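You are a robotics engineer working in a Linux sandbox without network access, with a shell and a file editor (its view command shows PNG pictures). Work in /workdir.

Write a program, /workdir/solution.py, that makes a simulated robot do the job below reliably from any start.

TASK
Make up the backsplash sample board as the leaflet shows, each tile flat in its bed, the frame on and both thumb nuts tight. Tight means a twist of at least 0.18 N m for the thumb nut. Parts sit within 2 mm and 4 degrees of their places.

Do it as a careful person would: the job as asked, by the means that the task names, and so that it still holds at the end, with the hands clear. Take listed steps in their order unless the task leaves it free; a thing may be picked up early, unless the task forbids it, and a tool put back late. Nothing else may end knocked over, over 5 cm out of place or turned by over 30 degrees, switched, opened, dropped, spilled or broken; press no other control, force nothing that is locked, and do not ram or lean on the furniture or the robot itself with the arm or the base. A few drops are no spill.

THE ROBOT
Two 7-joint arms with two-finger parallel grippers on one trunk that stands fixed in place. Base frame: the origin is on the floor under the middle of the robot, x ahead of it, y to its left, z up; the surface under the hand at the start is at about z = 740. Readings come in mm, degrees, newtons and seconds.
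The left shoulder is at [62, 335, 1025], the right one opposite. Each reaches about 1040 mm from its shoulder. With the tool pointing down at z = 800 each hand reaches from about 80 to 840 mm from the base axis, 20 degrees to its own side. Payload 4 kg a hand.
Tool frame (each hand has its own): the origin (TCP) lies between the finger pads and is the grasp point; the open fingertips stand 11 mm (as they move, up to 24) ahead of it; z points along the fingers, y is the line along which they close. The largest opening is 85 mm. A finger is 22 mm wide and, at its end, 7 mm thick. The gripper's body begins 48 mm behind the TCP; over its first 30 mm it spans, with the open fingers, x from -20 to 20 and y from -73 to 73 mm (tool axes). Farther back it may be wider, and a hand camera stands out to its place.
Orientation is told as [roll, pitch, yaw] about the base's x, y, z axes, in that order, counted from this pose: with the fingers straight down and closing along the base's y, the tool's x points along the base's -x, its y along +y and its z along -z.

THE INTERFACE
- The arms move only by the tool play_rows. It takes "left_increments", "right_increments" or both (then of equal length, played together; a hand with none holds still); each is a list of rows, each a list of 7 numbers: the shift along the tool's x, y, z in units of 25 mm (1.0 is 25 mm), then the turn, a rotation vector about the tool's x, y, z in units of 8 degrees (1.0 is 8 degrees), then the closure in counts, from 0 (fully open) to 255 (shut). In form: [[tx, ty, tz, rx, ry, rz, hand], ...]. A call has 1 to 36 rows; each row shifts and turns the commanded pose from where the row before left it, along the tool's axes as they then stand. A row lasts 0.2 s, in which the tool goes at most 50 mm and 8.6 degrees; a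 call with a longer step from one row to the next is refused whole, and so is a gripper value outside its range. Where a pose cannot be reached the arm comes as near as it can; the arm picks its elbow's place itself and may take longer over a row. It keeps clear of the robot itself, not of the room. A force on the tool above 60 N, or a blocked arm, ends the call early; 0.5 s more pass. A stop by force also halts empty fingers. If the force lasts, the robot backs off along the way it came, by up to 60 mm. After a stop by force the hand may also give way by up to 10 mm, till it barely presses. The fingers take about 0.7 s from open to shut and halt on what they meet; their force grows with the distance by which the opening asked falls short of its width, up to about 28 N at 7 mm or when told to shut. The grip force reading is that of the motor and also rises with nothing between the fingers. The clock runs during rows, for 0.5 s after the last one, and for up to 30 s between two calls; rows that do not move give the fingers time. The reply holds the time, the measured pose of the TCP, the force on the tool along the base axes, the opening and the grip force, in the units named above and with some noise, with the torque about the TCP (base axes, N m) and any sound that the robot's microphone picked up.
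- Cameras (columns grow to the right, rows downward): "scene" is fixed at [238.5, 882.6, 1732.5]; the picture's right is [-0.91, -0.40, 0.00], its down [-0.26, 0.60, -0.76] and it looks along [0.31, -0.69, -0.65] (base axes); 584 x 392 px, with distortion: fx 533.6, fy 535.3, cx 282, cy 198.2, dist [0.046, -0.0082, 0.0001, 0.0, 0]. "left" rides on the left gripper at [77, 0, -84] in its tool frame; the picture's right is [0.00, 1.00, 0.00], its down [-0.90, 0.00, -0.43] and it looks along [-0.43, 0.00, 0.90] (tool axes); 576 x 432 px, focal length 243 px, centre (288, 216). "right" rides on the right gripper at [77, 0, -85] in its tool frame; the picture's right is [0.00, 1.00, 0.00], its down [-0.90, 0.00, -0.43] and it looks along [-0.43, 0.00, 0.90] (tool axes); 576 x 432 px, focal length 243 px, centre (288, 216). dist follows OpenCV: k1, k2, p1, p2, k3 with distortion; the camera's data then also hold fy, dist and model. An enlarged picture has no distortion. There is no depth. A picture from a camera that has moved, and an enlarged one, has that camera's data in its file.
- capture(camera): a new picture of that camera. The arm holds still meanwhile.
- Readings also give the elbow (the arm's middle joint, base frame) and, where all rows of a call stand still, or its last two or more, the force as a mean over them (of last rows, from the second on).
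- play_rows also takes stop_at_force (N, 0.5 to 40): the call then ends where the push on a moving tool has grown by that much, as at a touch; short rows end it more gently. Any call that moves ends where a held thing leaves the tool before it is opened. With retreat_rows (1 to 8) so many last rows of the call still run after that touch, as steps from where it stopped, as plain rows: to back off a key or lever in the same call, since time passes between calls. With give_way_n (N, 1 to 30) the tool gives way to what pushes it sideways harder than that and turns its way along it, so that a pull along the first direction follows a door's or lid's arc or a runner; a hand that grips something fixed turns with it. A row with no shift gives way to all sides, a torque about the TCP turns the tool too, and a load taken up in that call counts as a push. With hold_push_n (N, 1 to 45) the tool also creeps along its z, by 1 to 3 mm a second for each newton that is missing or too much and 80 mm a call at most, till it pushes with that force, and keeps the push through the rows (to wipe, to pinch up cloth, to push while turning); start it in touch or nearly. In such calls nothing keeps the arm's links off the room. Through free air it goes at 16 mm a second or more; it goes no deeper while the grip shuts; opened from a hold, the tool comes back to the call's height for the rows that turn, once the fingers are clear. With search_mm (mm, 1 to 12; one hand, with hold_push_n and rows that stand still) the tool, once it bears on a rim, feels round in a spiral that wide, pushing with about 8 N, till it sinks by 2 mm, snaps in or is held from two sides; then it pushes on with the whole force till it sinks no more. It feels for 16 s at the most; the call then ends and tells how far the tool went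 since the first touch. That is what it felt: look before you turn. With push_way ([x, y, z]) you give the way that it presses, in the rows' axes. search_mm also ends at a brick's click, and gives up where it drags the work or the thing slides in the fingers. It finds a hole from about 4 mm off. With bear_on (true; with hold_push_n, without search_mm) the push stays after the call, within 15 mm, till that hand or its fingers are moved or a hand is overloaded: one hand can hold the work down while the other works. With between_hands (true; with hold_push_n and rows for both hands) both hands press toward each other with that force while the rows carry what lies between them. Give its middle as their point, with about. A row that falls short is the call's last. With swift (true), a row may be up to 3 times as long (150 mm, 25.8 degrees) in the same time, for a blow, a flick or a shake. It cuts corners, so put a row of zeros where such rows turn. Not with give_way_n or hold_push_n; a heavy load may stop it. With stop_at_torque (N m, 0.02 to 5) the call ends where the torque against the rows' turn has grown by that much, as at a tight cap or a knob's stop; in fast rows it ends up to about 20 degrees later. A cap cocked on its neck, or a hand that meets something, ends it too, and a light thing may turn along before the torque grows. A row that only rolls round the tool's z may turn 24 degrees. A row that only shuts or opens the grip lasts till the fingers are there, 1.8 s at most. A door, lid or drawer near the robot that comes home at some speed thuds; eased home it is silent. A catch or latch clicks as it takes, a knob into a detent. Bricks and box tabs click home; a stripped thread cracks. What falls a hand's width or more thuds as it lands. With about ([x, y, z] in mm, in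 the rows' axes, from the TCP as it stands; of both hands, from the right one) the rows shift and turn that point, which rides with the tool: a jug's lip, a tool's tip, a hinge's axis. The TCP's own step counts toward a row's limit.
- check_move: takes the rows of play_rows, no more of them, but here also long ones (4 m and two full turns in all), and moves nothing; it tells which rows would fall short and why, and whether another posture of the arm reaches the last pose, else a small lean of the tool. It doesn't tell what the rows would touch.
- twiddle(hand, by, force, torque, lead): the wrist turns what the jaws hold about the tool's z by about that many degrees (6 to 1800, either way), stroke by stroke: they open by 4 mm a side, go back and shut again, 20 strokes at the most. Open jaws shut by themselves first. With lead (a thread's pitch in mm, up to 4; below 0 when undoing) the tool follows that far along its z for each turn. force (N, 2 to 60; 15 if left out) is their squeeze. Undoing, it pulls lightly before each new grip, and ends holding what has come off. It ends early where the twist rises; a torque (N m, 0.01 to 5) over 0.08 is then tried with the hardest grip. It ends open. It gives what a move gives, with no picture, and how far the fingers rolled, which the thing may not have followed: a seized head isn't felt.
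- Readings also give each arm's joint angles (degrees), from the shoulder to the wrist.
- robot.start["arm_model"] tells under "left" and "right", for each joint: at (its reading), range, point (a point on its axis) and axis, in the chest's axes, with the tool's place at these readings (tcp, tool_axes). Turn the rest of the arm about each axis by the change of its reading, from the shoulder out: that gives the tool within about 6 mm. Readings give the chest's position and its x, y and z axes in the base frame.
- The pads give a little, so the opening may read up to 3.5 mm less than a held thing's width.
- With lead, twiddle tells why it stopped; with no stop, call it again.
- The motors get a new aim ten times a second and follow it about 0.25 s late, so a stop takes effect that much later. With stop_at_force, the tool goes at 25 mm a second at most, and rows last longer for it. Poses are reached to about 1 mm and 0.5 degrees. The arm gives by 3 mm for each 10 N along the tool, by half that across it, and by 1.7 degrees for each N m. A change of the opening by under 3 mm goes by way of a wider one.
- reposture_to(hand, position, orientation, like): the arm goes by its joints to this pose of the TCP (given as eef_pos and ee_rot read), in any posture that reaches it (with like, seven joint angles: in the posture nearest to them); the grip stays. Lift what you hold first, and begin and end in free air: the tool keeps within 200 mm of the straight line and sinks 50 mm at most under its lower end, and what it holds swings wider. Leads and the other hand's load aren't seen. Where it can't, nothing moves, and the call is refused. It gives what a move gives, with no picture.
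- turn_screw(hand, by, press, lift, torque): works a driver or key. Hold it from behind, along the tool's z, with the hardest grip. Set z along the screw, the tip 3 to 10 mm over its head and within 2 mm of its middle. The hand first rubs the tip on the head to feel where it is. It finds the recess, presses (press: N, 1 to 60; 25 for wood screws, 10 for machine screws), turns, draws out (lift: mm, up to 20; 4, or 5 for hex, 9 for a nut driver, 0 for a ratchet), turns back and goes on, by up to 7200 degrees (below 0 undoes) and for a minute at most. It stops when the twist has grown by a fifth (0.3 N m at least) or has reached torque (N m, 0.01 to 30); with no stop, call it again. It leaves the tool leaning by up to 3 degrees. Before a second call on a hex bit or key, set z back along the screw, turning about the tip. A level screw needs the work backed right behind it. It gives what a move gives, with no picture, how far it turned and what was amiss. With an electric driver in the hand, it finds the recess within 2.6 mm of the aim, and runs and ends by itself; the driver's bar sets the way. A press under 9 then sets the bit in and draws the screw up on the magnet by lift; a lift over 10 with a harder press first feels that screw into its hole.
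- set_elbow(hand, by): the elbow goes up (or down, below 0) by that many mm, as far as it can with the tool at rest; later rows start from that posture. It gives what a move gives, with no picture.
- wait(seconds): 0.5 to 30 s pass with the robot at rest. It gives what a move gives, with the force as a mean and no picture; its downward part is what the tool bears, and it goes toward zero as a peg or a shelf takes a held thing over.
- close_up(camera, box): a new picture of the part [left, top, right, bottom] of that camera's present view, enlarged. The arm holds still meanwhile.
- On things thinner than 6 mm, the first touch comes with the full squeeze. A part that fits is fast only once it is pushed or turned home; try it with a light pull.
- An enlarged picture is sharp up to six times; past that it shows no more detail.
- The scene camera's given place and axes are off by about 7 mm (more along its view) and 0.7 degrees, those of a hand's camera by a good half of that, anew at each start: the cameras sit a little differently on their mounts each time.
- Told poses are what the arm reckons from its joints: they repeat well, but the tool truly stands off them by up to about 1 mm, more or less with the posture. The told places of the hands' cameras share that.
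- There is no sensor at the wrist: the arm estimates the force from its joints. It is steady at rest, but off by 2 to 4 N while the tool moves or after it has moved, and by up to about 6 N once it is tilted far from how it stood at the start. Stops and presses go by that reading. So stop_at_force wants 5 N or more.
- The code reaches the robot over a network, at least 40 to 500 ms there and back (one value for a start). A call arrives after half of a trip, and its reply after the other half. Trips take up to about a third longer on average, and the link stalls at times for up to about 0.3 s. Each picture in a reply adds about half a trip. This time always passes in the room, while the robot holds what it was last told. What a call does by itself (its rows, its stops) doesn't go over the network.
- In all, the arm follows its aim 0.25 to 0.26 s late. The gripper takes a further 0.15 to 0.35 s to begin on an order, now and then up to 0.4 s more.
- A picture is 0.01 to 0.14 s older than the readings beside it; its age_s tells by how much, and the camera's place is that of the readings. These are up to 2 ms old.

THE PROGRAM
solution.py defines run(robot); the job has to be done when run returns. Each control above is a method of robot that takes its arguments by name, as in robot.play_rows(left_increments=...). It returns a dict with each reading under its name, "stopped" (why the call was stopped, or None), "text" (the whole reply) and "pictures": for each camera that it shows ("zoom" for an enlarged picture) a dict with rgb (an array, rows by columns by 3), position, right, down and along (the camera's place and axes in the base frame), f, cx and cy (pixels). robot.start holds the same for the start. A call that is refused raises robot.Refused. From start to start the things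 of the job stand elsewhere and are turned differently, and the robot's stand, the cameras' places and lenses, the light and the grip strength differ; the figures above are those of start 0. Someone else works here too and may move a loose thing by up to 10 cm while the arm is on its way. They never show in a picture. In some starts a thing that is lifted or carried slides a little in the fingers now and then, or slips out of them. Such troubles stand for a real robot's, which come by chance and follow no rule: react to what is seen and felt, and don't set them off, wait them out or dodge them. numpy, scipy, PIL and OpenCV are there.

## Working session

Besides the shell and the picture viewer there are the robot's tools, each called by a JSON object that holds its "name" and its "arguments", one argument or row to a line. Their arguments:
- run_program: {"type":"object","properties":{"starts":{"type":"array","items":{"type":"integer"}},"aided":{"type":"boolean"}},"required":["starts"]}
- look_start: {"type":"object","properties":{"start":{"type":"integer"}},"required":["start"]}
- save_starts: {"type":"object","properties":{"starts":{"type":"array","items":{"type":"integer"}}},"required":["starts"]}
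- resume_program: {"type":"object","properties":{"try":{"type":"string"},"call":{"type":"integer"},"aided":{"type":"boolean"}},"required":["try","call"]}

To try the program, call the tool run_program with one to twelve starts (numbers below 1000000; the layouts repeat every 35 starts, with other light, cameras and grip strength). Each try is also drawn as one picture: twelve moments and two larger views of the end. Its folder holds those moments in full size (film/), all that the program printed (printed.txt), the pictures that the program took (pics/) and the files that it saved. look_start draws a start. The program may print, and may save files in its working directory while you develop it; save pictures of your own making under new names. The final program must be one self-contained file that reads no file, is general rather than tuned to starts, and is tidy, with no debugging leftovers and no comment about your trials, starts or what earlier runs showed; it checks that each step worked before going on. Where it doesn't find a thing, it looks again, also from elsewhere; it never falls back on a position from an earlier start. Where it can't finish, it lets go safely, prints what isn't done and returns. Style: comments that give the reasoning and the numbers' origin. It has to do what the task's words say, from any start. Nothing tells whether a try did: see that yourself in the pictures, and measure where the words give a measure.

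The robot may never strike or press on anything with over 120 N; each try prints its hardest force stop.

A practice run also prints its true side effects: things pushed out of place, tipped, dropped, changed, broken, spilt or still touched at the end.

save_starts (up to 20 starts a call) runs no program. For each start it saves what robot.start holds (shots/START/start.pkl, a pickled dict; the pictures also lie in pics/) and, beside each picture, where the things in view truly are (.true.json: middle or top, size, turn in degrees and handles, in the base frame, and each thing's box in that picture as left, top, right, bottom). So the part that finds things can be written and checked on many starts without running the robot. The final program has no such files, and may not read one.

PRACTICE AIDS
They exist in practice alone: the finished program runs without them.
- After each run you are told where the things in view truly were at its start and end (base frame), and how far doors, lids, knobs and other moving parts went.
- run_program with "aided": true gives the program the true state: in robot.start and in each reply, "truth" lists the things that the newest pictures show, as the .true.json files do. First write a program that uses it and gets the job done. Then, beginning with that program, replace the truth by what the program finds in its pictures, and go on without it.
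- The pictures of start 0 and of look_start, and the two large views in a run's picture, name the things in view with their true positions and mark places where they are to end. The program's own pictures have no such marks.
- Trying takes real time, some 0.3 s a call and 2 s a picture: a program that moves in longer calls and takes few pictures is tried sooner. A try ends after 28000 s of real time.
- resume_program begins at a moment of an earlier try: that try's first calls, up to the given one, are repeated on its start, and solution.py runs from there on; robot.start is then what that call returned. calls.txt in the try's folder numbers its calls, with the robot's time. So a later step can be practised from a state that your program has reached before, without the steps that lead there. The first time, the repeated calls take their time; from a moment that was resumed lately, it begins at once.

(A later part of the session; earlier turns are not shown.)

```bash
cd /workdir; cat src/d_survey.py src/e_plan.py
```

```text
# ---------------------------------------------------------------- finding the parts on the table

CELL = 2.0                          # mm; about what the survey pictures resolve
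CORNER = np.array([420.0, -880.0])  # the map covers all that the arms can reach in front of the robot
CELLS = (320, 880)
BINS = 16                           # directions in which edges are told apart
# Each material beside the grey table, which cancels the light and the camera's cast:
# log of the brightness ratio and its tolerance, log of the red/blue ratio and its tolerance.
LOOKS = {"frame": (-0.8, 0.6, 0.45, 0.4), "travertine": (0.25, 0.2, 0.27, 0.15), "amber": (-0.7, 0.35, 1.17, 0.35),
         "black": (-1.35, 0.45, -0.05, 0.25), "marble": (0.35, 0.25, 0.1, 0.15), "nut": (-0.3, 1.0, 1.3, 0.9),
         "slate": (-0.1, 0.2, -0.12, 0.1)}


def material(kind):
    return kind.split()[-1]


def cell_of(points):
    index = np.rint((np.asarray(points)[..., :2] - CORNER) / CELL).astype(int)
    return np.clip(index[..., 0], 0, CELLS[0] - 1), np.clip(index[..., 1], 0, CELLS[1] - 1)


def convex_cover(rows, columns):
    hull = cv2.convexHull(np.c_[columns, rows].astype(np.int32))
    return cv2.fillConvexPoly(np.zeros(CELLS, np.uint8), hull, 1) > 0


def footprint(thing, margin=0.0):
    return convex_cover(*cell_of(thing.outline(margin)))


class Plan:
    """The survey pictures joined into one view from above, true to scale at the height z."""

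    def __init__(self, views, z):
        self.z = z
        places = np.dstack([CORNER + CELL * np.stack(np.indices(CELLS), -1), np.full(CELLS, z)])
        self.rgb = np.zeros(CELLS + (3,), np.float32)
        self.source = np.full(CELLS, -1)
        slopes = np.zeros((2,) + self.rgb.shape, np.float32)
        nearest = np.full(CELLS, np.inf)
        for number, view in enumerate(views):
            uv = view.project(places).astype(np.float32)
            off = np.where(view.inside(uv, 4), gap_xy(places, view.middle_at(z)), np.inf)
            taken = off < nearest
            for block in gripper_blocks(view.tool, view.opening):
                taken[taken] = ~block.hides(view.camera.p, places[taken])
            nearest[taken], self.source[taken] = off[taken], number
            self.rgb[taken] = cv2.remap(view.rgb, uv, None, cv2.INTER_LINEAR)[taken]
            # Slopes are taken picture by picture, so that the seams make no edges.
            slopes[:, taken] = np.array(np.gradient(cv2.remap(view.tones, uv, None, cv2.INTER_LINEAR), axis=(0, 1)))[:, taken]
        change = np.array([contrast(slopes[0] * np.float32(np.cos(a)) + slopes[1] * np.float32(np.sin(a)))
                           for a in np.arange(BINS) * np.pi / BINS])
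        strongest = change.max(0)
        # An edge counts up to 1, mostly in its own direction, and may lie a cell or two off.
        self.edges = [cv2.blur(cv2.dilate(c / (c + 5) * (c / (strongest + 1e-3)) ** 4, np.ones((3, 3))), (3, 3)) for c in change]
        # Plain ground: stretches without edges that are larger than the largest tile (1250 cells).
        smooth = ((cv2.blur(strongest, (3, 3)) < 3) & (self.source >= 0)).astype(np.uint8)
        _, self.patches, stats, _ = cv2.connectedComponentsWithStats(cv2.morphologyEx(smooth, cv2.MORPH_OPEN, np.ones((3, 3))),
                                                                     connectivity=4)
        self.plain = (stats[:, cv2.CC_STAT_AREA] > 1500)[self.patches] & (self.patches > 0)
        self.plain_cells = np.argwhere(self.plain[::3, ::3]) * 3

    def match(self, shape, yaws, spared):
        """For each cell, how well the shape's top outline fits there, and at which yaw.

        The worst side weighs most, except that so many sides are spared.
        """
        pad = 100
        edges = [np.pad(edge, pad) for edge in self.edges]
        points, outs = shape.points[shape.on_top], shape.outs[shape.on_top]
        facing = np.arctan2(outs[:, 1], outs[:, 0])
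        side_of = np.rint(facing / (np.pi / 2)).astype(int) % 4
        best, turn = np.zeros(CELLS, np.float32), np.zeros(CELLS, np.float32)
        for yaw in yaws:
            sides = np.zeros((4,) + CELLS, np.float32)
            steps = np.rint(points @ rot_z(yaw).T / CELL).astype(int) + pad
            bins = np.rint((facing + np.radians(yaw)) / np.pi * BINS).astype(int) % BINS
            for (i, j, _), k, side in zip(steps, bins, side_of):
                sides[side] += edges[k][i:i + CELLS[0], j:j + CELLS[1]]
            sides /= np.bincount(side_of).astype(np.float32)[:, None, None]
            score = np.sqrt(np.maximum(sides.mean(0) * (np.sort(sides, 0)[spared] if spared else sides.min(0)), 0))
            turn[score > best] = yaw
            best = np.maximum(best, score)
        return cv2.blur(best, (3, 3)), turn

    def candidates(self, shape, yaws, most, within=True, spared=0):
        """The best separate matches, as (score, pose of the shape)."""
        score, turn = self.match(shape, yaws, spared)
        score *= within
        found = []
        for _ in range(most):
            i, j = np.unravel_index(score.argmax(), CELLS)
            place = np.r_[CORNER + CELL * np.array([i, j]), self.z - shape.points[:, 2].max()]
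            found.append((float(score[i, j]), flat(place, turn[i, j])))
            cv2.circle(score, (int(j), int(i)), 8, 0, -1)
        return found

    def unlikeness(self, thing):
        """How far the face of a supposed part is from its material's colour, and from being even."""
        face = footprint(thing, -4) & (self.source >= 0)
        if thing.kind == "frame":
            face &= ~footprint(Thing("opening", thing.pose, (204, 158)))
        if face.sum() < 10 or not len(self.plain_cells):
            return 1.0
        source = np.bincount(self.source[face]).argmax()
        colours = np.log(self.rgb[face & (self.source == source)] + 4)
        away = np.linalg.norm(self.plain_cells - cell_of(thing.pose.p), axis=1) + 200 * (self.source[tuple(self.plain_cells.T)] != source)
        ground = np.log(np.median(self.rgb[tuple(self.plain_cells[np.argsort(away)[:200]].T)], 0) + 4)
        colour = np.median(colours, 0)
        uneven = np.percentile(np.abs(colours - colour).max(1), 70)
        light, light_range, warmth, warmth_range = LOOKS[material(thing.kind)]
        colour -= ground
        return (0.05 * ((colour.mean() - light) / light_range) ** 2 + 0.05 * ((colour[0] - colour[2] - warmth) / warmth_range) ** 2
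                + 0.3 * max(0.0, uneven - (0.5 if thing.kind == "nut" else 0.2)))

    def rated(self, kind, within, spared=0):
        """Supposed parts of a kind with their ratings."""
        yaws = [0] if kind == "nut" else range(0, 180, 2 if kind == "frame" else 4)
        things = [(score, Thing(kind, pose)) for score, pose in self.candidates(SHAPES[kind], yaws, 50, within, spared)]
        return [(score - self.unlikeness(thing), thing) for score, thing in things if score > 0.4]

    def table_top(self, things):
        """The bare table and what lies under the things: the plain ground that reaches in between them."""
        between = convex_cover(*cell_of(np.concatenate([thing.outline(-12) for thing in things])))
        top = np.isin(self.patches, np.unique(self.patches[between & self.plain]))
        # In deep shade the table's end may not show, so nothing beyond the outermost things counts.
        hull = convex_cover(*np.nonzero((top | between) & between.any(0)))
        for thing in things:
            top |= footprint(thing, 20)  # with its shadow
        return (cv2.morphologyEx(top.astype(np.uint8), cv2.MORPH_CLOSE, np.ones((9, 9))) > 0) & hull


def find_parts(views, board, kinds, known, earlier, within, doubts):
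    """Parts of these kinds that lie on the table beside the known ones, and the table top.

    earlier are the parts as they were last seen; doubts are supposed parts that a close look did not bear out.
    """
    found = []
    plan = Plan(views, TABLE + THICK)
    # Parts lie on plain ground, which tells against the leaflet's pictures and the clutter beyond; so does lying far back.
    ground = cv2.blur(plan.plain.astype(np.float32), (71, 71))
    unlikely = 0.4 * np.maximum(0.25 - ground, 0) + 0.002 * np.maximum(CORNER[0] + CELL * np.indices(CELLS)[0] - 900, 0)
    within = within & (ground > 0.04) & ~footprint(board)
    for kind in sorted(set(kinds), key=lambda kind: (list(LOOKS).index(material(kind)), -SIZES[kind][0])):
        apart = [board] + [other for other in known if other.on_table or material(other.kind) == material(kind)]
        rated = [(rating - unlikely[cell_of(thing.pose.p)], thing) for rating, thing in plan.rated(kind, within)]
        # A part that shows badly this time is taken to lie where it was, until a close look says otherwise.
        rated += [(0.5, part) for part in earlier if part.kind == kind]
        rated = [(rating - doubt_of(thing, doubts), thing) for rating, thing in rated]
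        for rating, thing in sorted(rated, key=lambda pair: -pair[0]):
            # True parts rate 0.55 to 0.85, chance likenesses in the room mostly under 0.4.
            if (rating > 0.45 and kinds.count(kind) > sum(other.kind == kind for other in found)
                    and all(thing.gap(other) > -5 for other in found + apart if other.kind != "frame")):
                found.append(thing)
    return known + found, Plan(views, TABLE).table_top(known + found + [board])


def doubt_of(thing, doubts):
    return 0.1 * sum(doubt.kind == thing.kind and gap_xy(doubt.pose.p, thing.pose.p) < 6 for doubt in doubts)


def locate_leaning(views, thing, reach):
    """Fit a part that may lean on others. The search holds for small turns only, so it sets out from several leans."""
    most = 5 if thing.kind == "frame" else 12
    leans = [(0, 0), (1.5, 0), (-1.5, 0), (0, 1), (0, -1)]
    spread = (reach, reach, 8, most, 0.7 * most, 0 if thing.kind == "nut" else 0.6 * most)
    lift = Pose(UP * thing.height)
    starts = [(thing.pose @ lift).nudged([0, 0, 0, most * x, most * y, 0]) @ lift.inverse() for x, y in leans]
    best = max((locate(views, start, thing.shape, spread) for start in starts), key=lambda fit: fit.merit)
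    return max(best, locate(views, best.pose, thing.shape, np.multiply(spread, 0.4)), key=lambda fit: fit.merit)


def locate_lying(view, thing):
    """Fit a loose part in a close look: at first as lying flat on the table, then as leaning."""
    turn = {"nut": 0, "frame": 4}.get(thing.kind, 9)
    fit = locate([view], flat(at_height(thing.pose.p, TABLE), thing.pose.yaw), thing.shape, (10, 10, 2, 0.4, 0.4, turn))
    fit.pose = flat(at_height(fit.pose.p, TABLE), fit.pose.yaw)
    if fit.support < 0.75 or not thing.on_table:
        leaning = locate_leaning([view], thing, 8)
        if leaning.merit > 1.2 * fit.merit and not Thing(thing.kind, leaning.pose).on_table:
            return leaning
    return fit


def find_dropped(wide, views, lost, others, doubts):
    """A part that fell near its last known pose, on whatever lay there; None if it does not show.

    The wide view, which has bare table in it to judge colours by, gives guesses; the close views test them.
    """
    near = footprint(Thing("near", lost.pose.at(TABLE), (220, 220)))
    alike = [other for other in others if material(other.kind) == material(lost.kind)]
    guesses = []
    for height in (2, 12, 22, 32):
        plan = Plan([wide], TABLE + height + lost.height)
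        # It may touch a part of its own colour, so one side need not show.
        rated = [(rating - doubt_of(thing, doubts), thing) for rating, thing in plan.rated(lost.kind, near, spared=1)
                 if not any(covers(other, thing) for other in alike)]
        guesses += [(plan.unlikeness(thing), thing) for _, thing in sorted(rated, key=lambda pair: -pair[0])[:2]]
    found = []
    for unlikeness, guess in guesses:
        if lost.kind == "nut":
            fit = locate(views, guess.pose, DISTANT_NUT, (6, 6, 8, 0, 0, 0))
        else:
            fit = locate_leaning(views, guess, 12 if lost.kind == "frame" else 6)
        thing = Thing(lost.kind, fit.pose)
        if thing.outline()[:, 2].min() > TABLE - 4 and not any(covers(other, thing) for other in alike):
            found.append((fit.support - unlikeness - doubt_of(thing, doubts), thing))
    rating, thing = max(found, key=lambda pair: pair[0], default=(0, None))
    return thing if rating > 0.4 else None


def covers(other, thing):
    """Whether a supposed part is no more than a piece of another one's face."""
    corners = np.abs(other.pose.inverse()(thing.outline()[:4]))
    return (corners < np.r_[other.size / 2 + 5, 9]).all()


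# ---------------------------------------------------------------- planning: reach and room

REACH = 705.0        # level distance from the shoulder at which the fingers still stand upright, 150 mm over the table
TIP_TO_WRIST = WRIST + tip_reach(0)
MOST_LEAN = 50.0     # beyond it the gripper's body would come near the table
WINDOW = 112.0       # the last joint has room to spare at tool yaws within this of 180
FINGER_WIDTH, FINGER_THICK = 22.0, 7.0
SPARE = 5.0          # between each open finger and the part
OVERHANG = 28.0      # the most by which the board may pass the table's edge; beyond it a foot would drop off
# Leans of the tool between which a nut is swung to turn it over; at the second the camera is 35 mm over the table.
SWING = (52.0, -35.0)
# Plans are compared by their effort, in mm of sliding; picking up and putting down a part counts as much as 100.
HANDLING = 100.0


def in_reach(hand, points, spare=0.0):
    return gap_xy(points, hand.shoulder) <= REACH - spare


def wrist_yaws(yaw):
    """The tool yaws that the wrist allows for a grip along yaw, the more relaxed one first."""
    yaws = [y for y in (yaw % 180, yaw % 180 + 180) if abs(y - 180) <= WINDOW]
    return sorted(yaws, key=lambda y: abs(y - 180))


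def grips_on(kind):
    """Where a part may be gripped, in its own axes; the fingers close along y."""
    if kind == "frame":
        return [flat([x, y, 0], 0) for x in (0, 25, -25) for y in (BAR_Y, -BAR_Y)]
    return [flat([0, 0, 0], yaw) for yaw in (range(0, 180, 30) if kind == "nut" else [0])]


def jaws(part, grip):
    """The footprint of the open fingers round a part."""
    return Thing("jaws", part.pose @ grip, (FINGER_WIDTH + 2, part.width + 2 * (SPARE + FINGER_THICK)))


def crowded(part, other, shifts, spare=0.0):
    """Whether the shifted part would lie too near the other for being put down and picked up again."""
    fingers = jaws(part, grips_on(part.kind)[0])
    return (part.gap(other, shifts) < 9 + spare) | (fingers.gap(other, shifts) < 6 + spare)


def level_shifts(most, step):
    ticks = np.arange(-most, most + 1, step)
    return np.array([[x, y, 0.0] for x in ticks for y in ticks])


def swept(thing, shift):
    """The footprints that a thing passes through."""
    shares = np.linspace(0, 1, 2 + int(np.linalg.norm(shift) / 15))
    return [Thing(thing.kind, thing.pose.shifted(share * shift)) for share in shares]


def pressing_pose(hand, part):
    """Shut fingertips that bear on a part with their near edge, leaning out as far as the arm's length asks."""
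    spots = [[0, BAR_Y, 0], [0, -BAR_Y, 0], [108, 0, 0], [-108, 0, 0]] if part.kind == "frame" else [[0, 0, 0]]
    point = min(part.pose(spots), key=lambda spot: gap_xy(spot, hand.shoulder)) + UP * part.height
    out = at_height(point - hand.shoulder, 0)
    lean = np.degrees(np.arcsin(np.clip((np.linalg.norm(out) - REACH + 5) / TIP_TO_WRIST, 0, 1)))
    axes = tool_axes(azimuth(out) + 180, np.cross(unit(out), UP) * np.clip(lean, 8, MOST_LEAN))
    return Pose(point - axes @ [-FINGER_WIDTH / 2, 0, tip_reach(0)], axes)


class Layout:
    """What lies where, and where things can go. Plans name the loose parts that are in their way."""

    def __init__(self, hands):
        self.hands = hands
        self.board = None
        self.parts = []
        self.cramped = []  # places beside which the fingers did not get down to the table
        self.top = np.zeros(CELLS, bool)
        self.room = None

    def known_ground(self):
        """Where parts may be: anywhere at first, later within 100 mm of the table top seen so far."""
        return True if self.room is None else self.room > -100

    def add_table(self, top):
        self.top |= top
        inside, outside = (cv2.distanceTransform(m.astype(np.uint8), cv2.DIST_L2, 5) for m in (self.top, ~self.top))
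        self.room = CELL * (inside - outside)

    def edge_room(self, thing, shifts):
        """How far the shifted thing stays from the table's edge and from the fixed things on it."""
        return self.room[cell_of(thing.outline() + np.asarray(shifts)[..., None, :])].min(-1)

    def around(self, thing):
        """The others that lie on the table."""
        return [other for other in [self.board] + self.parts if other is not thing and other.on_table]

    def reaching(self, point):
        """The hands that reach a point, the nearer one first; if neither does, the nearer one."""
        hands = sorted(self.hands, key=lambda hand: gap_xy(point, hand.shoulder))
        return [hand for hand in hands if in_reach(hand, point)] or hands[:1]

    def grip_free(self, part, grip, hand, shifts=(0, 0, 0), spare=0.0):
        fingers = jaws(part, grip)
        # The straight arm has some 10 mm more to give, which will do for a part that has dropped on others.
        free = in_reach(hand, fingers.pose.p + shifts, 3 * spare if part.on_table else 3 * spare - 10)
        for other in self.around(part) if part.on_table else []:
            # The board is taller than the fingers' slim ends.
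            free = free & (fingers.gap(other, shifts) > spare + (4 if other is self.board else 0))
        for place in self.cramped:
            free = free & (gap_xy(fingers.pose.p + shifts, place) > 5 + 2 * spare)
        return free

    def free_grips(self, part, hand):
        return [grip for grip in grips_on(part.kind) if self.grip_free(part, grip, hand)]

    def able(self, part):
        """The hands that can grip a part as it lies."""
        return [hand for hand in self.reaching(part.pose.p) if self.free_grips(part, hand)]

    def in_way(self, thing, shifts):
        """For each of the others, whether it lies in the way of each straight slide."""
        ways = np.linspace(0.1, 1, 10)[:, None, None] * shifts
        return {other: thing.gap(other, ways).min(0) < min(8, thing.gap(other) - 1) for other in self.around(thing)}

    def cheapest(self, effort, blocked, what):
        """The index of the best choice, and the parts in its way; those that cannot be gripped are more work."""
        for other, mask in blocked.items():
            work = {"board": np.inf, "frame": 10}.get(other.kind) or (1 if self.able(other) else 2.5)
            effort = effort + np.where(mask, work * HANDLING, 0)
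        if not np.isfinite(effort).any():
            raise Trouble(f"there is no room {what}")
        best = int(effort.argmin())
        return best, [other for other, mask in blocked.items() if mask[best]]

    def plan_slide(self, part, takers, keep_clear):
        """A hand and a shift that draw the part out of the way and to where it can be gripped, at best by a taker."""
        def can_take(hands):
            free = [[self.grip_free(part, grip, hand, shifts, 4) for grip in grips_on(part.kind)] for hand in hands]
            return np.any(np.all(np.array(free)[:, :2], 1) if part.kind == "frame" else np.any(free, 1), 0)

        def beyond(places):
            return np.maximum(np.min([gap_xy(places, hand.shoulder) for hand in self.hands], 0) - REACH, 0)

        shifts = level_shifts(320, 10)
        shifts = shifts[(self.edge_room(part, shifts) > (0 if part.kind == "frame" else 8)) & shifts.any(1)]
        # A slide that ends where the part cannot be gripped is good for clearing the way or for coming nearer.
        left = beyond(part.pose.p + shifts)
        partway = np.where(bool(keep_clear) | (left < beyond(part.pose.p) - 15), 4 * HANDLING + 4 * left, np.inf)
        effort = np.linalg.norm(shifts, axis=1) + np.select([can_take(takers), can_take(self.hands)], [0, HANDLING], partway)
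        for share in (0.25, 0.5, 0.75):
            effort[self.edge_room(part, share * shifts) < -10] += 2 * HANDLING
        for zone in keep_clear:
            effort[part.gap(zone, shifts) < 16] = np.inf
        efforts = []
        for hand in self.hands:
            tool = pressing_pose(hand, part)
            wrist = tool([0, 0, -WRIST])
            efforts.append(np.where(in_reach(hand, wrist, -10) & in_reach(hand, wrist + shifts, -5), effort + 3 * tool.tilt, np.inf))
        best, blockers = self.cheapest(np.min(efforts, 0), self.in_way(part, shifts), f"to slide the {part.kind}")
        return self.hands[np.argmin(efforts, 0)[best]], shifts[best], blockers

    def spots(self, kind, hands, spare=0.0):
        """Where on the table all these hands reach a part: for each of six turns, the part and its places."""
        places = level_shifts(700, 10)
        places = places[np.all([in_reach(hand, places, 8 + spare) for hand in hands], 0) & (places[:, 0] > CORNER[0])]
        trials = [Thing(kind, flat(UP * TABLE, self.board.pose.yaw + turn)) for turn in range(0, 180, 30)]
        return [(trial, places[self.edge_room(trial, places) > 3]) for trial in trials]

    def plan_place(self, part, hands, takers, keep_clear):
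        """A pose on the table at which all these hands can grip the part, and at best one of the takers too."""
        poses, efforts, blocked = [], [], {other: [] for other in self.around(part)}
        for trial, places in self.spots(part.kind, hands):
            effort = 0.1 * (gap_xy(places, part.pose.p) + abs(wrap(trial.pose.yaw - part.pose.yaw, 180)))
            effort += HANDLING / 3 * ~np.any([in_reach(taker, places, 8) for taker in takers], 0)
            for zone in keep_clear:
                effort[crowded(trial, zone, places, 6)] = np.inf
            for place in self.cramped:
                effort[gap_xy(places, place) < 20] = np.inf
            for other, masks in blocked.items():
                masks.append(crowded(trial, other, places))
                effort += 0.2 * HANDLING * crowded(trial, other, places, 8)
            poses += [trial.pose.shifted(place) for place in places]
            efforts.append(effort)
        blocked = {other: np.concatenate(masks) for other, masks in blocked.items()}
        best, blockers = self.cheapest(np.concatenate(efforts), blocked, f"to put the {part.kind} down")
        return poses[best], blockers

    def plan_swing(self, nut, hand):
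        """A place on the table, with the tool's yaw, at which the hand has room to swing to both sides over a nut."""
        places = self.spots("nut", [hand])[0][1]
        poses, efforts = [], []
        for yaw in (75, 90, 105, 120, 135, 225, 240, 255, 270, 285):
            # The leaning gripper comes low over the table from 130 mm behind the nut to 160 mm on its camera's side.
            zone = Thing("swing", flat(UP * TABLE - 15 * heading(yaw), yaw), (290, 110))
            effort = gap_xy(places, nut.pose.p) + 30 * np.maximum(-self.edge_room(zone, places), 0)
            # Leaning across the arm's direction asks least of the wrist.
            outs = places - at_height(hand.shoulder, 0)
            effort += 3 * HANDLING * np.abs(outs @ heading(yaw)) / np.linalg.norm(outs, axis=1)
            for lean in SWING:
                wrists = gap_xy(places + heading(yaw) * TIP_TO_WRIST * np.sin(np.radians(lean)), hand.shoulder)
                effort[(wrists < 400) | (wrists > REACH)] = np.inf
            for other in self.around(nut):
                effort[zone.gap(other, places) < 5] = np.inf
            poses += [flat(place + UP * TABLE, yaw) for place in places]
            efforts.append(effort)
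        return poses[self.cheapest(np.concatenate(efforts), {}, "to turn the nut over")[0]]

    def board_effort(self, steps, shifts, spare):
        """What these steps take in hand-overs with the board so shifted; infinite if one of them cannot be done."""
        def reached(hands, points):
            return np.any([in_reach(hand, p + shifts, spare) for p in self.board.pose(points) for hand in hands], 0)

        effort = np.zeros(len(shifts))
        for step in steps:
            owners = [self.reaching(part.pose.p) for part in self.parts if part.kind == step[0]]
            if step == FRAME_STEP:
                for hands in owners:
                    effort[~reached(hands[:1], [grip.p for grip in grips_on("frame")[:2]])] = np.inf
                continue
            effort[~reached(self.hands, [home_of(step).p])] = np.inf
            effort += HANDLING * np.any([~reached(hands, [home_of(step).p]) for hands in owners], 0)
        # A hand-over needs a spot that both hands reach, which the board may cover.
        asking = np.flatnonzero(np.isfinite(effort) & (effort > 0))
        largest = max((step[0] for step in steps if step != FRAME_STEP), key=lambda kind: SIZES[kind][0], default="nut")
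        covered = [crowded(trial, self.board, places[:, None] - shifts[asking], spare / 2).all(0)
                   for trial, places in self.spots(largest, self.hands, spare / 2)]
        effort[asking[np.all(covered, 0)]] = np.inf
        return effort

    def plan_board(self, steps):
        """The best shift of the board for these steps, or None if they can be done as it lies."""
        if np.isfinite(self.board_effort(steps, np.zeros((1, 3)), 0)[0]):
            return None, []
        shifts = level_shifts(320, 8)
        # The map stops some 5 mm short of the table's real edge.
        over = -5 - self.edge_room(self.board, shifts)
        shifts, over = shifts[over < OVERHANG], np.maximum(over[over < OVERHANG], 0)
        effort = 2 * np.linalg.norm(shifts, axis=1) + 6 * over + 12 * np.maximum(over - 15, 0)
        # With little reach to spare, a pull that ends a few millimetres off has to be repeated.
        effort += 0.7 * np.minimum(self.board_effort(steps, shifts, 12), self.board_effort(steps, shifts, 4) + HANDLING)
        best, blockers = self.cheapest(effort, self.in_way(self.board, shifts), "to bring the board within reach")
        return shifts[best], blockers
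```

```bash
cd /workdir; sed -n 1,400p src/f_job.py
```

```text
# ---------------------------------------------------------------- the job

TRAVEL = TABLE + 110  # TCP height at which the empty fingers clear the rack at the table's end (73 mm)
HEADROOM = 10.0       # between a carried part and what it passes over
# How far the fingertips reach down a part's side: to just above the table, for a nut to well above the frame.
GRIP_DEPTHS = {"frame": 7.5, "nut": 9.5}
TILE_GRIP_DEPTH = 8.5
# How a part may lie in the fingers, as shifts and turns about the grip, each with the spread round it:
# as it was gripped, and slid downwards.
IN_HAND = {"frame": [((0, 0, -0.5, 0, 0, 0), (1.5, 1.2, 2.5, 2.5, 1, 0.7)), ((0, 0, -4, 0, 0, 0), (2, 1.2, 3, 4, 3, 1))],
           "nut": [((0, 0, -0.5, 0, 0, 0), (2, 1, 2, 1, 2, 0)), ((0, 0, -4, 0, 0, 0), (4, 1, 4, 2, 10, 0))],
           "tile": [((0, 0, -0.8, 0, 0, 0), (1.5, 1.2, 2.2, 1, 1.5, 0.8)), ((0, 0, -4, 0, 0, 0), (4, 1.2, 5, 2, 8, 1))]}
SHUT = 255
TIGHT = 0.3                # N m: the 0.18 asked for, and a margin for the arm's rough estimate
PITCH = 1.0                # of the M6 studs
MOST_TROUBLES, MOST_ACTIONS = 24, 140


def name_of(step):
    return f"{step[0]} at ({step[1]:g}, {step[2]:g})" if step != FRAME_STEP else "frame"


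def spiral(middle, width, rocking):
    """Level tool poses that circle out to this width and return, rocking by so many degrees."""
    return [Pose(middle.p + heading(36 * k) * min(0.15 * k, width), rot_z(rocking * np.sin(0.9 * k)) @ middle.R)
            for k in range(26)] + [middle]


class Job:
    def __init__(self, robot):
        self.robot = robot
        self.left, self.right = self.hands = [Hand(robot, "left"), Hand(robot, "right")]
        self.failures = (Trouble, robot.Refused)
        self.layout = Layout(self.hands)
        self.working = None    # the hand that is over the table; the other one is parked
        self.surveys = 0
        self.doubts = []
        self.astray = []       # parts that have dropped or were not laid well, at their last known poses
        self.done = []
        self.set_down = None   # the part that is at its place but not yet checked
        self.rechecks = []     # steps whose part was found almost home after a mishap
        self.tight = False     # whether the nut in work has taken the full twist

    @property
    def board(self):
        return self.layout.board

    def home(self, step):
        return self.board.pose @ home_of(step)

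    @property
    def ahead(self):
        return [step for step in STEPS if step not in self.done]

    def takers(self, kind):
        """The hands that reach the place where the next part of this kind is to go."""
        return self.layout.reaching(self.home(next(step for step in self.ahead if step[0] == kind)).p)

    # ------------------------------------------------------------ getting about

    def rise(self, hand):
        if hand.aim.p[2] < TRAVEL:
            hand.go(hand.aim.at(TRAVEL), step=25)
        hand.unroll()

    def park(self, hand):
        """Out to the hand's own side, in a posture that leaves the wrist its whole window."""
        self.rise(hand)
        rest = Pose([480, hand.side * 520, 1000], tool_axes(180))
        if hand is self.working:
            hand.go(Pose(rest.p, tool_axes(np.clip(yaw_and_lean(hand.aim.R)[0], 120, 240))))
            self.working = None
        hand.unwind(rest)

    def travel(self, hand, goal, opening=None):
        """Up, across and down."""
        if self.working not in (hand, None):
            self.park(self.working)
        self.working = hand
        self.rise(hand)
        if opening is not None:
            hand.closure = min(SHUT, counts(opening))
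        hand.go(*([goal.at(TRAVEL)] if goal.p[2] < TRAVEL else []), goal)

    def over(self, hand, point, z, yaw, back=0.0):
        """An upright pose over a point, drawn in towards the shoulder as far as the reach at that height asks."""
        out = at_height(point - hand.shoulder, 0)
        return Pose(at_height(point - unit(out) * (back + max(0.0, np.linalg.norm(out) - 650)), z), tool_axes(yaw))

    # ------------------------------------------------------------ looking

    def sweep(self):
        """Five overlapping pictures of the table; from one survey to the next they are taken from other places."""
        aside = (0, -70, 50)[self.surveys % 3]
        rounds = [(self.left, (-40, 240, 520)), (self.right, (-340, -650))]
        views = []
        for hand, places in sorted(rounds, key=lambda pair: pair[0] is not self.working):
            for y in np.add(places, aside):
                # At yaw 90 the camera is 77 mm to the right of the fingers; the lean turns it to the table's middle.
                self.travel(hand, Pose([675, y + 77, 1090], tool_axes(90, [0, -18, 0])), opening=85)
                views.append((hand, hand.look([[x, y + dy, TABLE] for x in (440, 1010) for dy in (-110, 300)])))
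        return views

    def seek(self, lost, others):
        """Look closely, from two sides, for a part that has dropped."""
        hand = self.layout.reaching(lost.pose.p)[0]
        views = []
        for yaw in np.array([250 if self.surveys % 2 else 110, 180]):
            # The camera comes to stand nearly over the spot.
            self.travel(hand, self.over(hand, lost.pose.p + 50 * heading(yaw), TABLE + 190, yaw), opening=85)
            views.append(hand.look(Thing("near", lost.pose.at(TABLE), lost.size + 160).outline()))
        return find_dropped(hand.look(), views, lost, others, self.doubts)

    def survey(self):
        """Find the board and the loose parts afresh."""
        layout = self.layout
        if not self.surveys:
            for hand in self.hands:
                self.park(hand)
        known, kinds = [], [step[0] for step in self.ahead]
        for lost in self.astray:
            others = [part for part in layout.parts if part not in self.astray] + known
            found = lost.kind in kinds and self.seek(lost, others + [Thing(step[0], self.home(step)) for step in self.done])
            if found:
                lost.pose = found.pose
                known.append(lost)
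                kinds.remove(lost.kind)
        self.astray = [lost for lost in self.astray if not (lost in known and lost.on_table)]
        taken = self.sweep()
        self.surveys += 1
        views = [view for _, view in taken]
        # Nobody turns the board round, so once it is known only nearby yaws are tried.
        yaws = np.arange(-42, 43, 3) + self.board.pose.yaw if self.board else range(0, 360, 3)
        shape = board_shape(self.done)
        score, pose = Plan(views, TABLE + shape.points[shape.on_top, 2].mean()).candidates(shape, yaws, 1)[0]
        if score < 0.5:
            raise Trouble("the board is not in sight")
        layout.board = Thing("board", pose.at(TABLE))
        for hand in self.hands:
            if hand.mount is MOUNT:
                self.calibrate(hand)
        for hand, view in taken:
            view.camera = view.tool @ hand.mount
        earlier = [part for part in layout.parts if part.on_table and part not in known + self.astray]
        layout.parts, top = find_parts(views, self.board, kinds, known, earlier, layout.known_ground(), self.doubts)
        layout.add_table(top)

    def calibrate(self, hand):
        """The camera sits some millimetres off its given place; views of the ribs at three turns tell where."""
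        views = []
        for yaw, back, height in ((90, 0, 170), (180, 0, 170), (270, 60, 210)):
            self.travel(hand, self.over(hand, self.board.pose.p, TABLE + height, yaw, back))
            views.append(hand.look())
        hand.mount, self.board.pose = fit_mount(views, self.board.pose)

    def measure_board(self, hand, views, spread, loose=()):
        """Fit the board's pose. While ribs show, height and tilt are left free, to take up the camera's last error."""
        blocks = list(loose)
        for part in self.layout.parts:
            blocks += [] if part.on_table else part_blocks(part.kind, part.pose, 2)
        if hand.load:
            blocks += part_blocks(hand.load.kind, hand.pose @ hand.held, 1)
        step = self.ahead[0]
        spreads = (spread, spread, 0 if step == FRAME_STEP else 2, 0.3, 0.3, spread / 2)
        fit = locate(views, self.board.pose.at(TABLE - 0.3), board_shape(self.done), spreads, blocks)
        if fit.support < 0.45 or fit.count < 15:
            raise Trouble("the board is not where it was")
        if self.done and step in BEDS:
            # Laid tiles may lie anywhere within their play, so the ribs have the last word.
            fit = refine(views, fit.pose, board_shape(self.done, True), (0.25, 0.25, 0.4, 0.1, 0.1, 0.15), blocks)
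        place = fit.pose @ home_of(step)
        self.board.pose = flat(place.p, place.yaw) @ home_of(step).inverse()

    def measure_load(self, hand, view):
        """Fit the part's pose in the fingers: as it was gripped, unless the edges clearly show that it has moved."""
        kind = hand.load.kind
        grip = Pose(hand.gripped.inverse()([0, 0, tip_reach(hand.opening) - 3]))
        shape = SHAPES[kind].about(grip.p)
        fits = [locate([view], (view.tool @ hand.gripped @ grip).nudged(np.array(move, float)), shape, spread, held=True)
                for move, spread in IN_HAND.get(kind, IN_HAND["tile"])]
        fit = max(fits, key=lambda fit: fit.merit * (1.15 if fit is fits[0] else 1.0))
        if fit.support < 0.4:
            raise Trouble(f"the {kind} cannot be made out in the fingers")
        hand.held = view.tool.inverse() @ fit.pose @ grip.inverse()
        return fit

    def examine(self, hand, part):
        """A close look at a loose part from where the hand is."""
        view = hand.look(np.r_[part.outline(15), part.outline(15, part.height)])
        part.upturned = False
        fit = locate_lying(view, part)
        if part.kind == "nut":
            part.upturned = True
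            other = locate_lying(view, part)
            part.upturned = other.support > fit.support + 0.05
            fit = other if part.upturned else fit
        if fit.support < 0.55:
            self.doubts.append(Thing(part.kind, part.pose))
            raise Trouble(f"the {part.kind} is not where it was seen")
        part.pose = fit.pose

    # ------------------------------------------------------------ handling one part

    def close_on(self, hand, kind, width):
        hand.grip(SHUT)
        self.check_grip(hand, kind, width)

    @staticmethod
    def check_grip(hand, kind, width):
        # The pads give by up to 3.5 mm.
        if not width - 5 < hand.opening < width + 3:
            raise Trouble(f"the {kind} is not in the fingers")

    def pick(self, hand, part, grip, yaw=None):
        """Grip a part, square to its face; yaw tells which way round the wrist is to be."""
        def tool():
            place = part.pose @ grip
            return Pose(place.p, place.turned(180 * (abs(wrap(place.yaw - yaw)) > 90)).R @ TOOL_DOWN)

        yaw = yaw or wrist_yaws((part.pose @ grip).yaw)[0]
        above = Pose(tool().p + UP * (110 if part.kind == "frame" else 65), tool_axes(yaw))
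        self.travel(hand, above, opening=part.width + 2 * SPARE)
        self.examine(hand, part)
        if part.kind == "nut":
            # A nut is round, so its axes are taken to be those of the grip.
            part.pose, grip = part.pose @ grip, Pose([0, 0, 0])
        goal, tip, normal = tool(), tip_reach(hand.opening), part.pose.R[:, 2]
        depth = GRIP_DEPTHS.get(part.kind, TILE_GRIP_DEPTH)
        final = goal.shifted(normal * (part.height - depth + tip_reach(part.width)))
        hand.go(final.shifted(15 * normal), step=20)
        hand.settle(final.shifted(15 * normal), 0.5)
        if part.on_table:
            # The fingertips feel for the table, so that the grip gets its true depth.
            clear = hand.feel(TABLE + tip - 7, expected=TABLE + tip + 2.5) and hand.tips < TABLE + 3
            if clear:
                hand.table = hand.tips
                part.pose, final = part.pose.at(hand.table), final.raised(hand.table - TABLE)
        else:
            # What the part has dropped on may stop the fingers early; a grip 3 mm deep is the least that holds.
            hand.feel(final.p[2], along=normal)
            short = (hand.pose.p - final.p) @ normal
            clear, final = short < depth - 3, final.shifted((short + 0.3) * normal)
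        if not clear:
            self.layout.cramped.append(goal.p)
            raise Trouble(f"the fingers did not come down beside the {part.kind}")
        hand.play([hand.aim.shifted(normal * ((final.p - hand.aim.p) @ normal))])
        hand.settle(final, 0.4, 2)
        self.close_on(hand, part.kind, part.width)
        hand.load = part
        hand.gripped = hand.held = final.at(hand.pose.p[2]).inverse() @ part.pose
        self.layout.parts.remove(part)
        self.astray = [lost for lost in self.astray if lost.kind != part.kind or gap_xy(lost.pose.p, part.pose.p) > 100]

    def tool_for(self, hand, place):
        """The tool pose that puts the load at place, either way round, with the least turn that the arm allows."""
        def cost(tool):
            yaw = yaw_and_lean(tool.R)[0]
            return (abs(yaw - yaw_and_lean(hand.aim.R)[0]) + 50 * max(0.0, abs(yaw - 180) - WINDOW)
                    + 50 * max(0.0, gap_xy(tool.p, hand.shoulder) - REACH))

        if hand.load.kind == "nut":
            place = flat(place.p, (hand.aim @ hand.held).yaw)
        return min((place.turned(turn) @ hand.held.inverse() for turn in (0, 180)), key=cost)

    def ground_under(self, load):
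        """The height of what lies under a carried part or close to it; on the table that may be a nut."""
        deck = home_of(STEPS[-1]).p[2] if FRAME_STEP in self.done else BEARER
        obstacles = [(self.board, TABLE + deck)] + [(part, part.top) for part in self.layout.parts]
        for step in STEPS[-2:]:
            obstacles.append((Thing("stud", self.home(step), SIZES["nut"] if step in self.done else (6, 6)), TABLE + STUD + 2))
        reach = Thing("reach", load.pose, load.size + [0, 2 * FINGER_THICK])
        return max([TABLE + HEIGHTS["nut"]] + [top for thing, top in obstacles if reach.gap(thing) < 10])

    def route(self, hand, stops):
        """The rows that lead through these tool poses, each no higher than what the load passes asks."""
        kind = hand.load.kind
        way = stops[:1] + [pose for a, b in zip(stops, stops[1:])
                           for pose in hand.waypoints(a, b, 20, 5 if kind == "frame" else 7, ease=False)]
        loads = [Thing(kind, pose @ hand.held) for pose in way]
        lifts = [self.ground_under(load) + HEADROOM - load.outline()[:, 2].min() for load in loads]
        # Heights are reached a row early and left a row late, at 8 mm a row.
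        rows, heights = np.arange(len(way)), np.array([pose.p[2] for pose in way]) + lifts
        return [pose.at((heights - 8 * np.maximum(np.abs(rows - row) - 1, 0)).max()) for row, pose in enumerate(way)]

    def carry(self, hand, goal):
        """Bring the tool over goal by a low way, round the studs if it can: a load that slips has a short fall."""
        kind, start = hand.load.kind, hand.aim
        if kind == "frame":
            # The frame swings wide as it turns, so it first comes away from the leaflet.
            ways = [self.route(hand, [start, start.shifted([min(0.0, goal.p[0] - start.p[0]), 0, 0]), goal])]
        else:
            ways = [self.route(hand, [start, goal])]
            straight, aside = hand.waypoints(start, goal, 5, ease=False), np.cross(unit(goal.p - start.p), UP)
            bends = [straight[len(straight) * share // 4].shifted(aside * by) for share in (1, 2, 3) for by in (-80, -40, 40, 80)]
            ways += [self.route(hand, [start, bend, goal]) for bend in bends
                     if in_reach(hand, bend.p) and self.layout.room[cell_of(bend.p)] > 25]
        way = min(ways, key=lambda way: sum((pose @ hand.held).p[2] - TABLE for pose in way))
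        hand.go(way[0].at(max(way[0].p[2], start.p[2] + 5)), step=10)
        self.check_grip(hand, kind, hand.load.width)
        # The first and the last step are taken in halves, to spare the grip.
        halves = [a.nudged(a.offset_to(b) / 2) for a, b in ((hand.aim, way[1]), way[-2:])]
        hand.follow(halves[:1] + way[1:-1] + halves[1:] + way[-1:])
        self.check_grip(hand, kind, hand.load.width)

    def release(self, hand):
        hand.grip(max(0, counts(hand.opening + 2 * SPARE)))
        hand.load = None
        hand.go(hand.aim.raised(45), step=15)

    def lower(self, hand, place):
        """Carry the load to place and set it down by feel; tells whether it got all the way down."""
        goal = self.tool_for(hand, place)
        self.carry(hand, goal)
        hand.feel(goal.p[2] - 5, expected=goal.p[2] + 3, step=3)
        self.check_grip(hand, hand.load.kind, hand.load.width)
        # A part that has slid in the fingers meets the table early, but by less than a tile's thickness.
        return hand.pose.p[2] < goal.p[2] + 8

    def put_down(self, hand, place):
        part = hand.load
        if not self.lower(hand, place):
            raise Trouble(f"something lies where the {part.kind} was to go")
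        lying = hand.pose @ hand.held
        part.pose = flat(at_height(lying.p, TABLE), lying.yaw)
        self.release(hand)
        self.layout.parts.append(part)

    def transfer(self, hand, part, place):
        """Carry a part to another place on the table."""
        self.pick(hand, part, self.layout.free_grips(part, hand)[0])
        self.put_down(hand, place)

    def turn_over(self, hand):
        """Put down the upturned nut that the hand holds and right it, in two swings: on to its rim, on to its collar."""
        nut = hand.load
        place = self.layout.plan_swing(nut, hand)
        self.put_down(hand, place)
        self.travel(hand, Pose(nut.pose.p + UP * 65, tool_axes(place.yaw)))
        self.examine(hand, nut)

        def tool(lean, height, across):
            """The head's middle, at this height, lies 3.5 mm behind the tips and so far across the pads."""
            middle = Pose(at_height(nut.pose.p, hand.table + height), tool_axes(place.yaw)).nudged([0, 0, 0, 0, lean, 0])
            return middle @ Pose([-across, 0, 3.5 - tip_reach(nut.width)])

        hand.go(tool(SWING[0], 45, -9))
        # The grip lies where the pads' low corners just clear the table. In between, the open fingers stay beside the
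        # standing nut, so that it cannot roll away.
        for start, end, across in ((4.5, 13, -9), (13, 9.5, 1.7)):
            goal = tool(SWING[0], start, across)
            hand.go(goal.raised(5), step=10, turn=5)
            hand.settle(goal.raised(5), 0.5)
            if hand.feel(goal.p[2] - 5, expected=goal.p[2] + 2):
                hand.go(hand.aim.at(hand.pose.p[2] + 1.5))
            self.close_on(hand, "nut", nut.width)
            goal = tool(SWING[1], end, across)
            hand.go(hand.aim.raised(25), goal.raised(20), goal.raised(4), step=10, turn=5)
            hand.feel(goal.p[2] - 4, expected=goal.p[2] + 3)
            self.check_grip(hand, "nut", nut.width)
            hand.grip(counts(nut.width + 2 * SPARE))
            hand.go(goal.raised(6), tool(np.mean(SWING), 18, -3.5), step=10, turn=5)

    def slide(self, hand, part, shift):
        """Draw a part over the table, under the shut fingertips."""
        goal = part.pose.p + shift
        back = [0, 0, -100 if part.kind == "frame" else -60, 0, 0, 0]
        self.travel(hand, pressing_pose(hand, part).nudged(back), opening=85)
        self.examine(hand, part)
        tool, shift = pressing_pose(hand, part), at_height(goal - part.pose.p, 0)
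        hand.grip(SHUT)
        hand.go(tool.raised(10), step=15)
        if not hand.feel(tool.p[2] - 10, expected=tool.p[2] + 3):
            raise Trouble(f"the fingers did not meet the {part.kind}")
        # The outstretched arm yields 1 mm to 1.5 N, so this presses with some 9 N; rubber grips better than the table.
        start = hand.aim.at(hand.pose.p[2] - 6)
        hand.follow([start] + hand.waypoints(start, start.shifted(shift), 6))
        hand.go(tool.shifted(shift).raised(15), step=15)
        hand.closure = 0
        hand.go(tool.shifted(shift).nudged(back), step=15)
        part.pose = part.pose.shifted(shift)
        self.examine(hand, part)

    # ------------------------------------------------------------ making room and bringing things within reach

    def hand_over(self, part, hands):
        """The first hand puts a part where the others reach it too."""
        place, blockers = self.layout.plan_place(part, hands, hands, [])
        if blockers:
            return self.clear_away(blockers, [Thing(part.kind, place, part.size + 10)])
        self.transfer(hands[0], part, place)

    def drag(self, part, keep_clear, depth=0):
        """Slide a part that lies too far or too cramped to be gripped."""
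        takers = self.layout.reaching(part.pose.p) if part.kind == "frame" else self.takers(part.kind)
        try:
            hand, shift, blockers = self.layout.plan_slide(part, takers, keep_clear)
        except Trouble:
            self.doubts.append(part)
```

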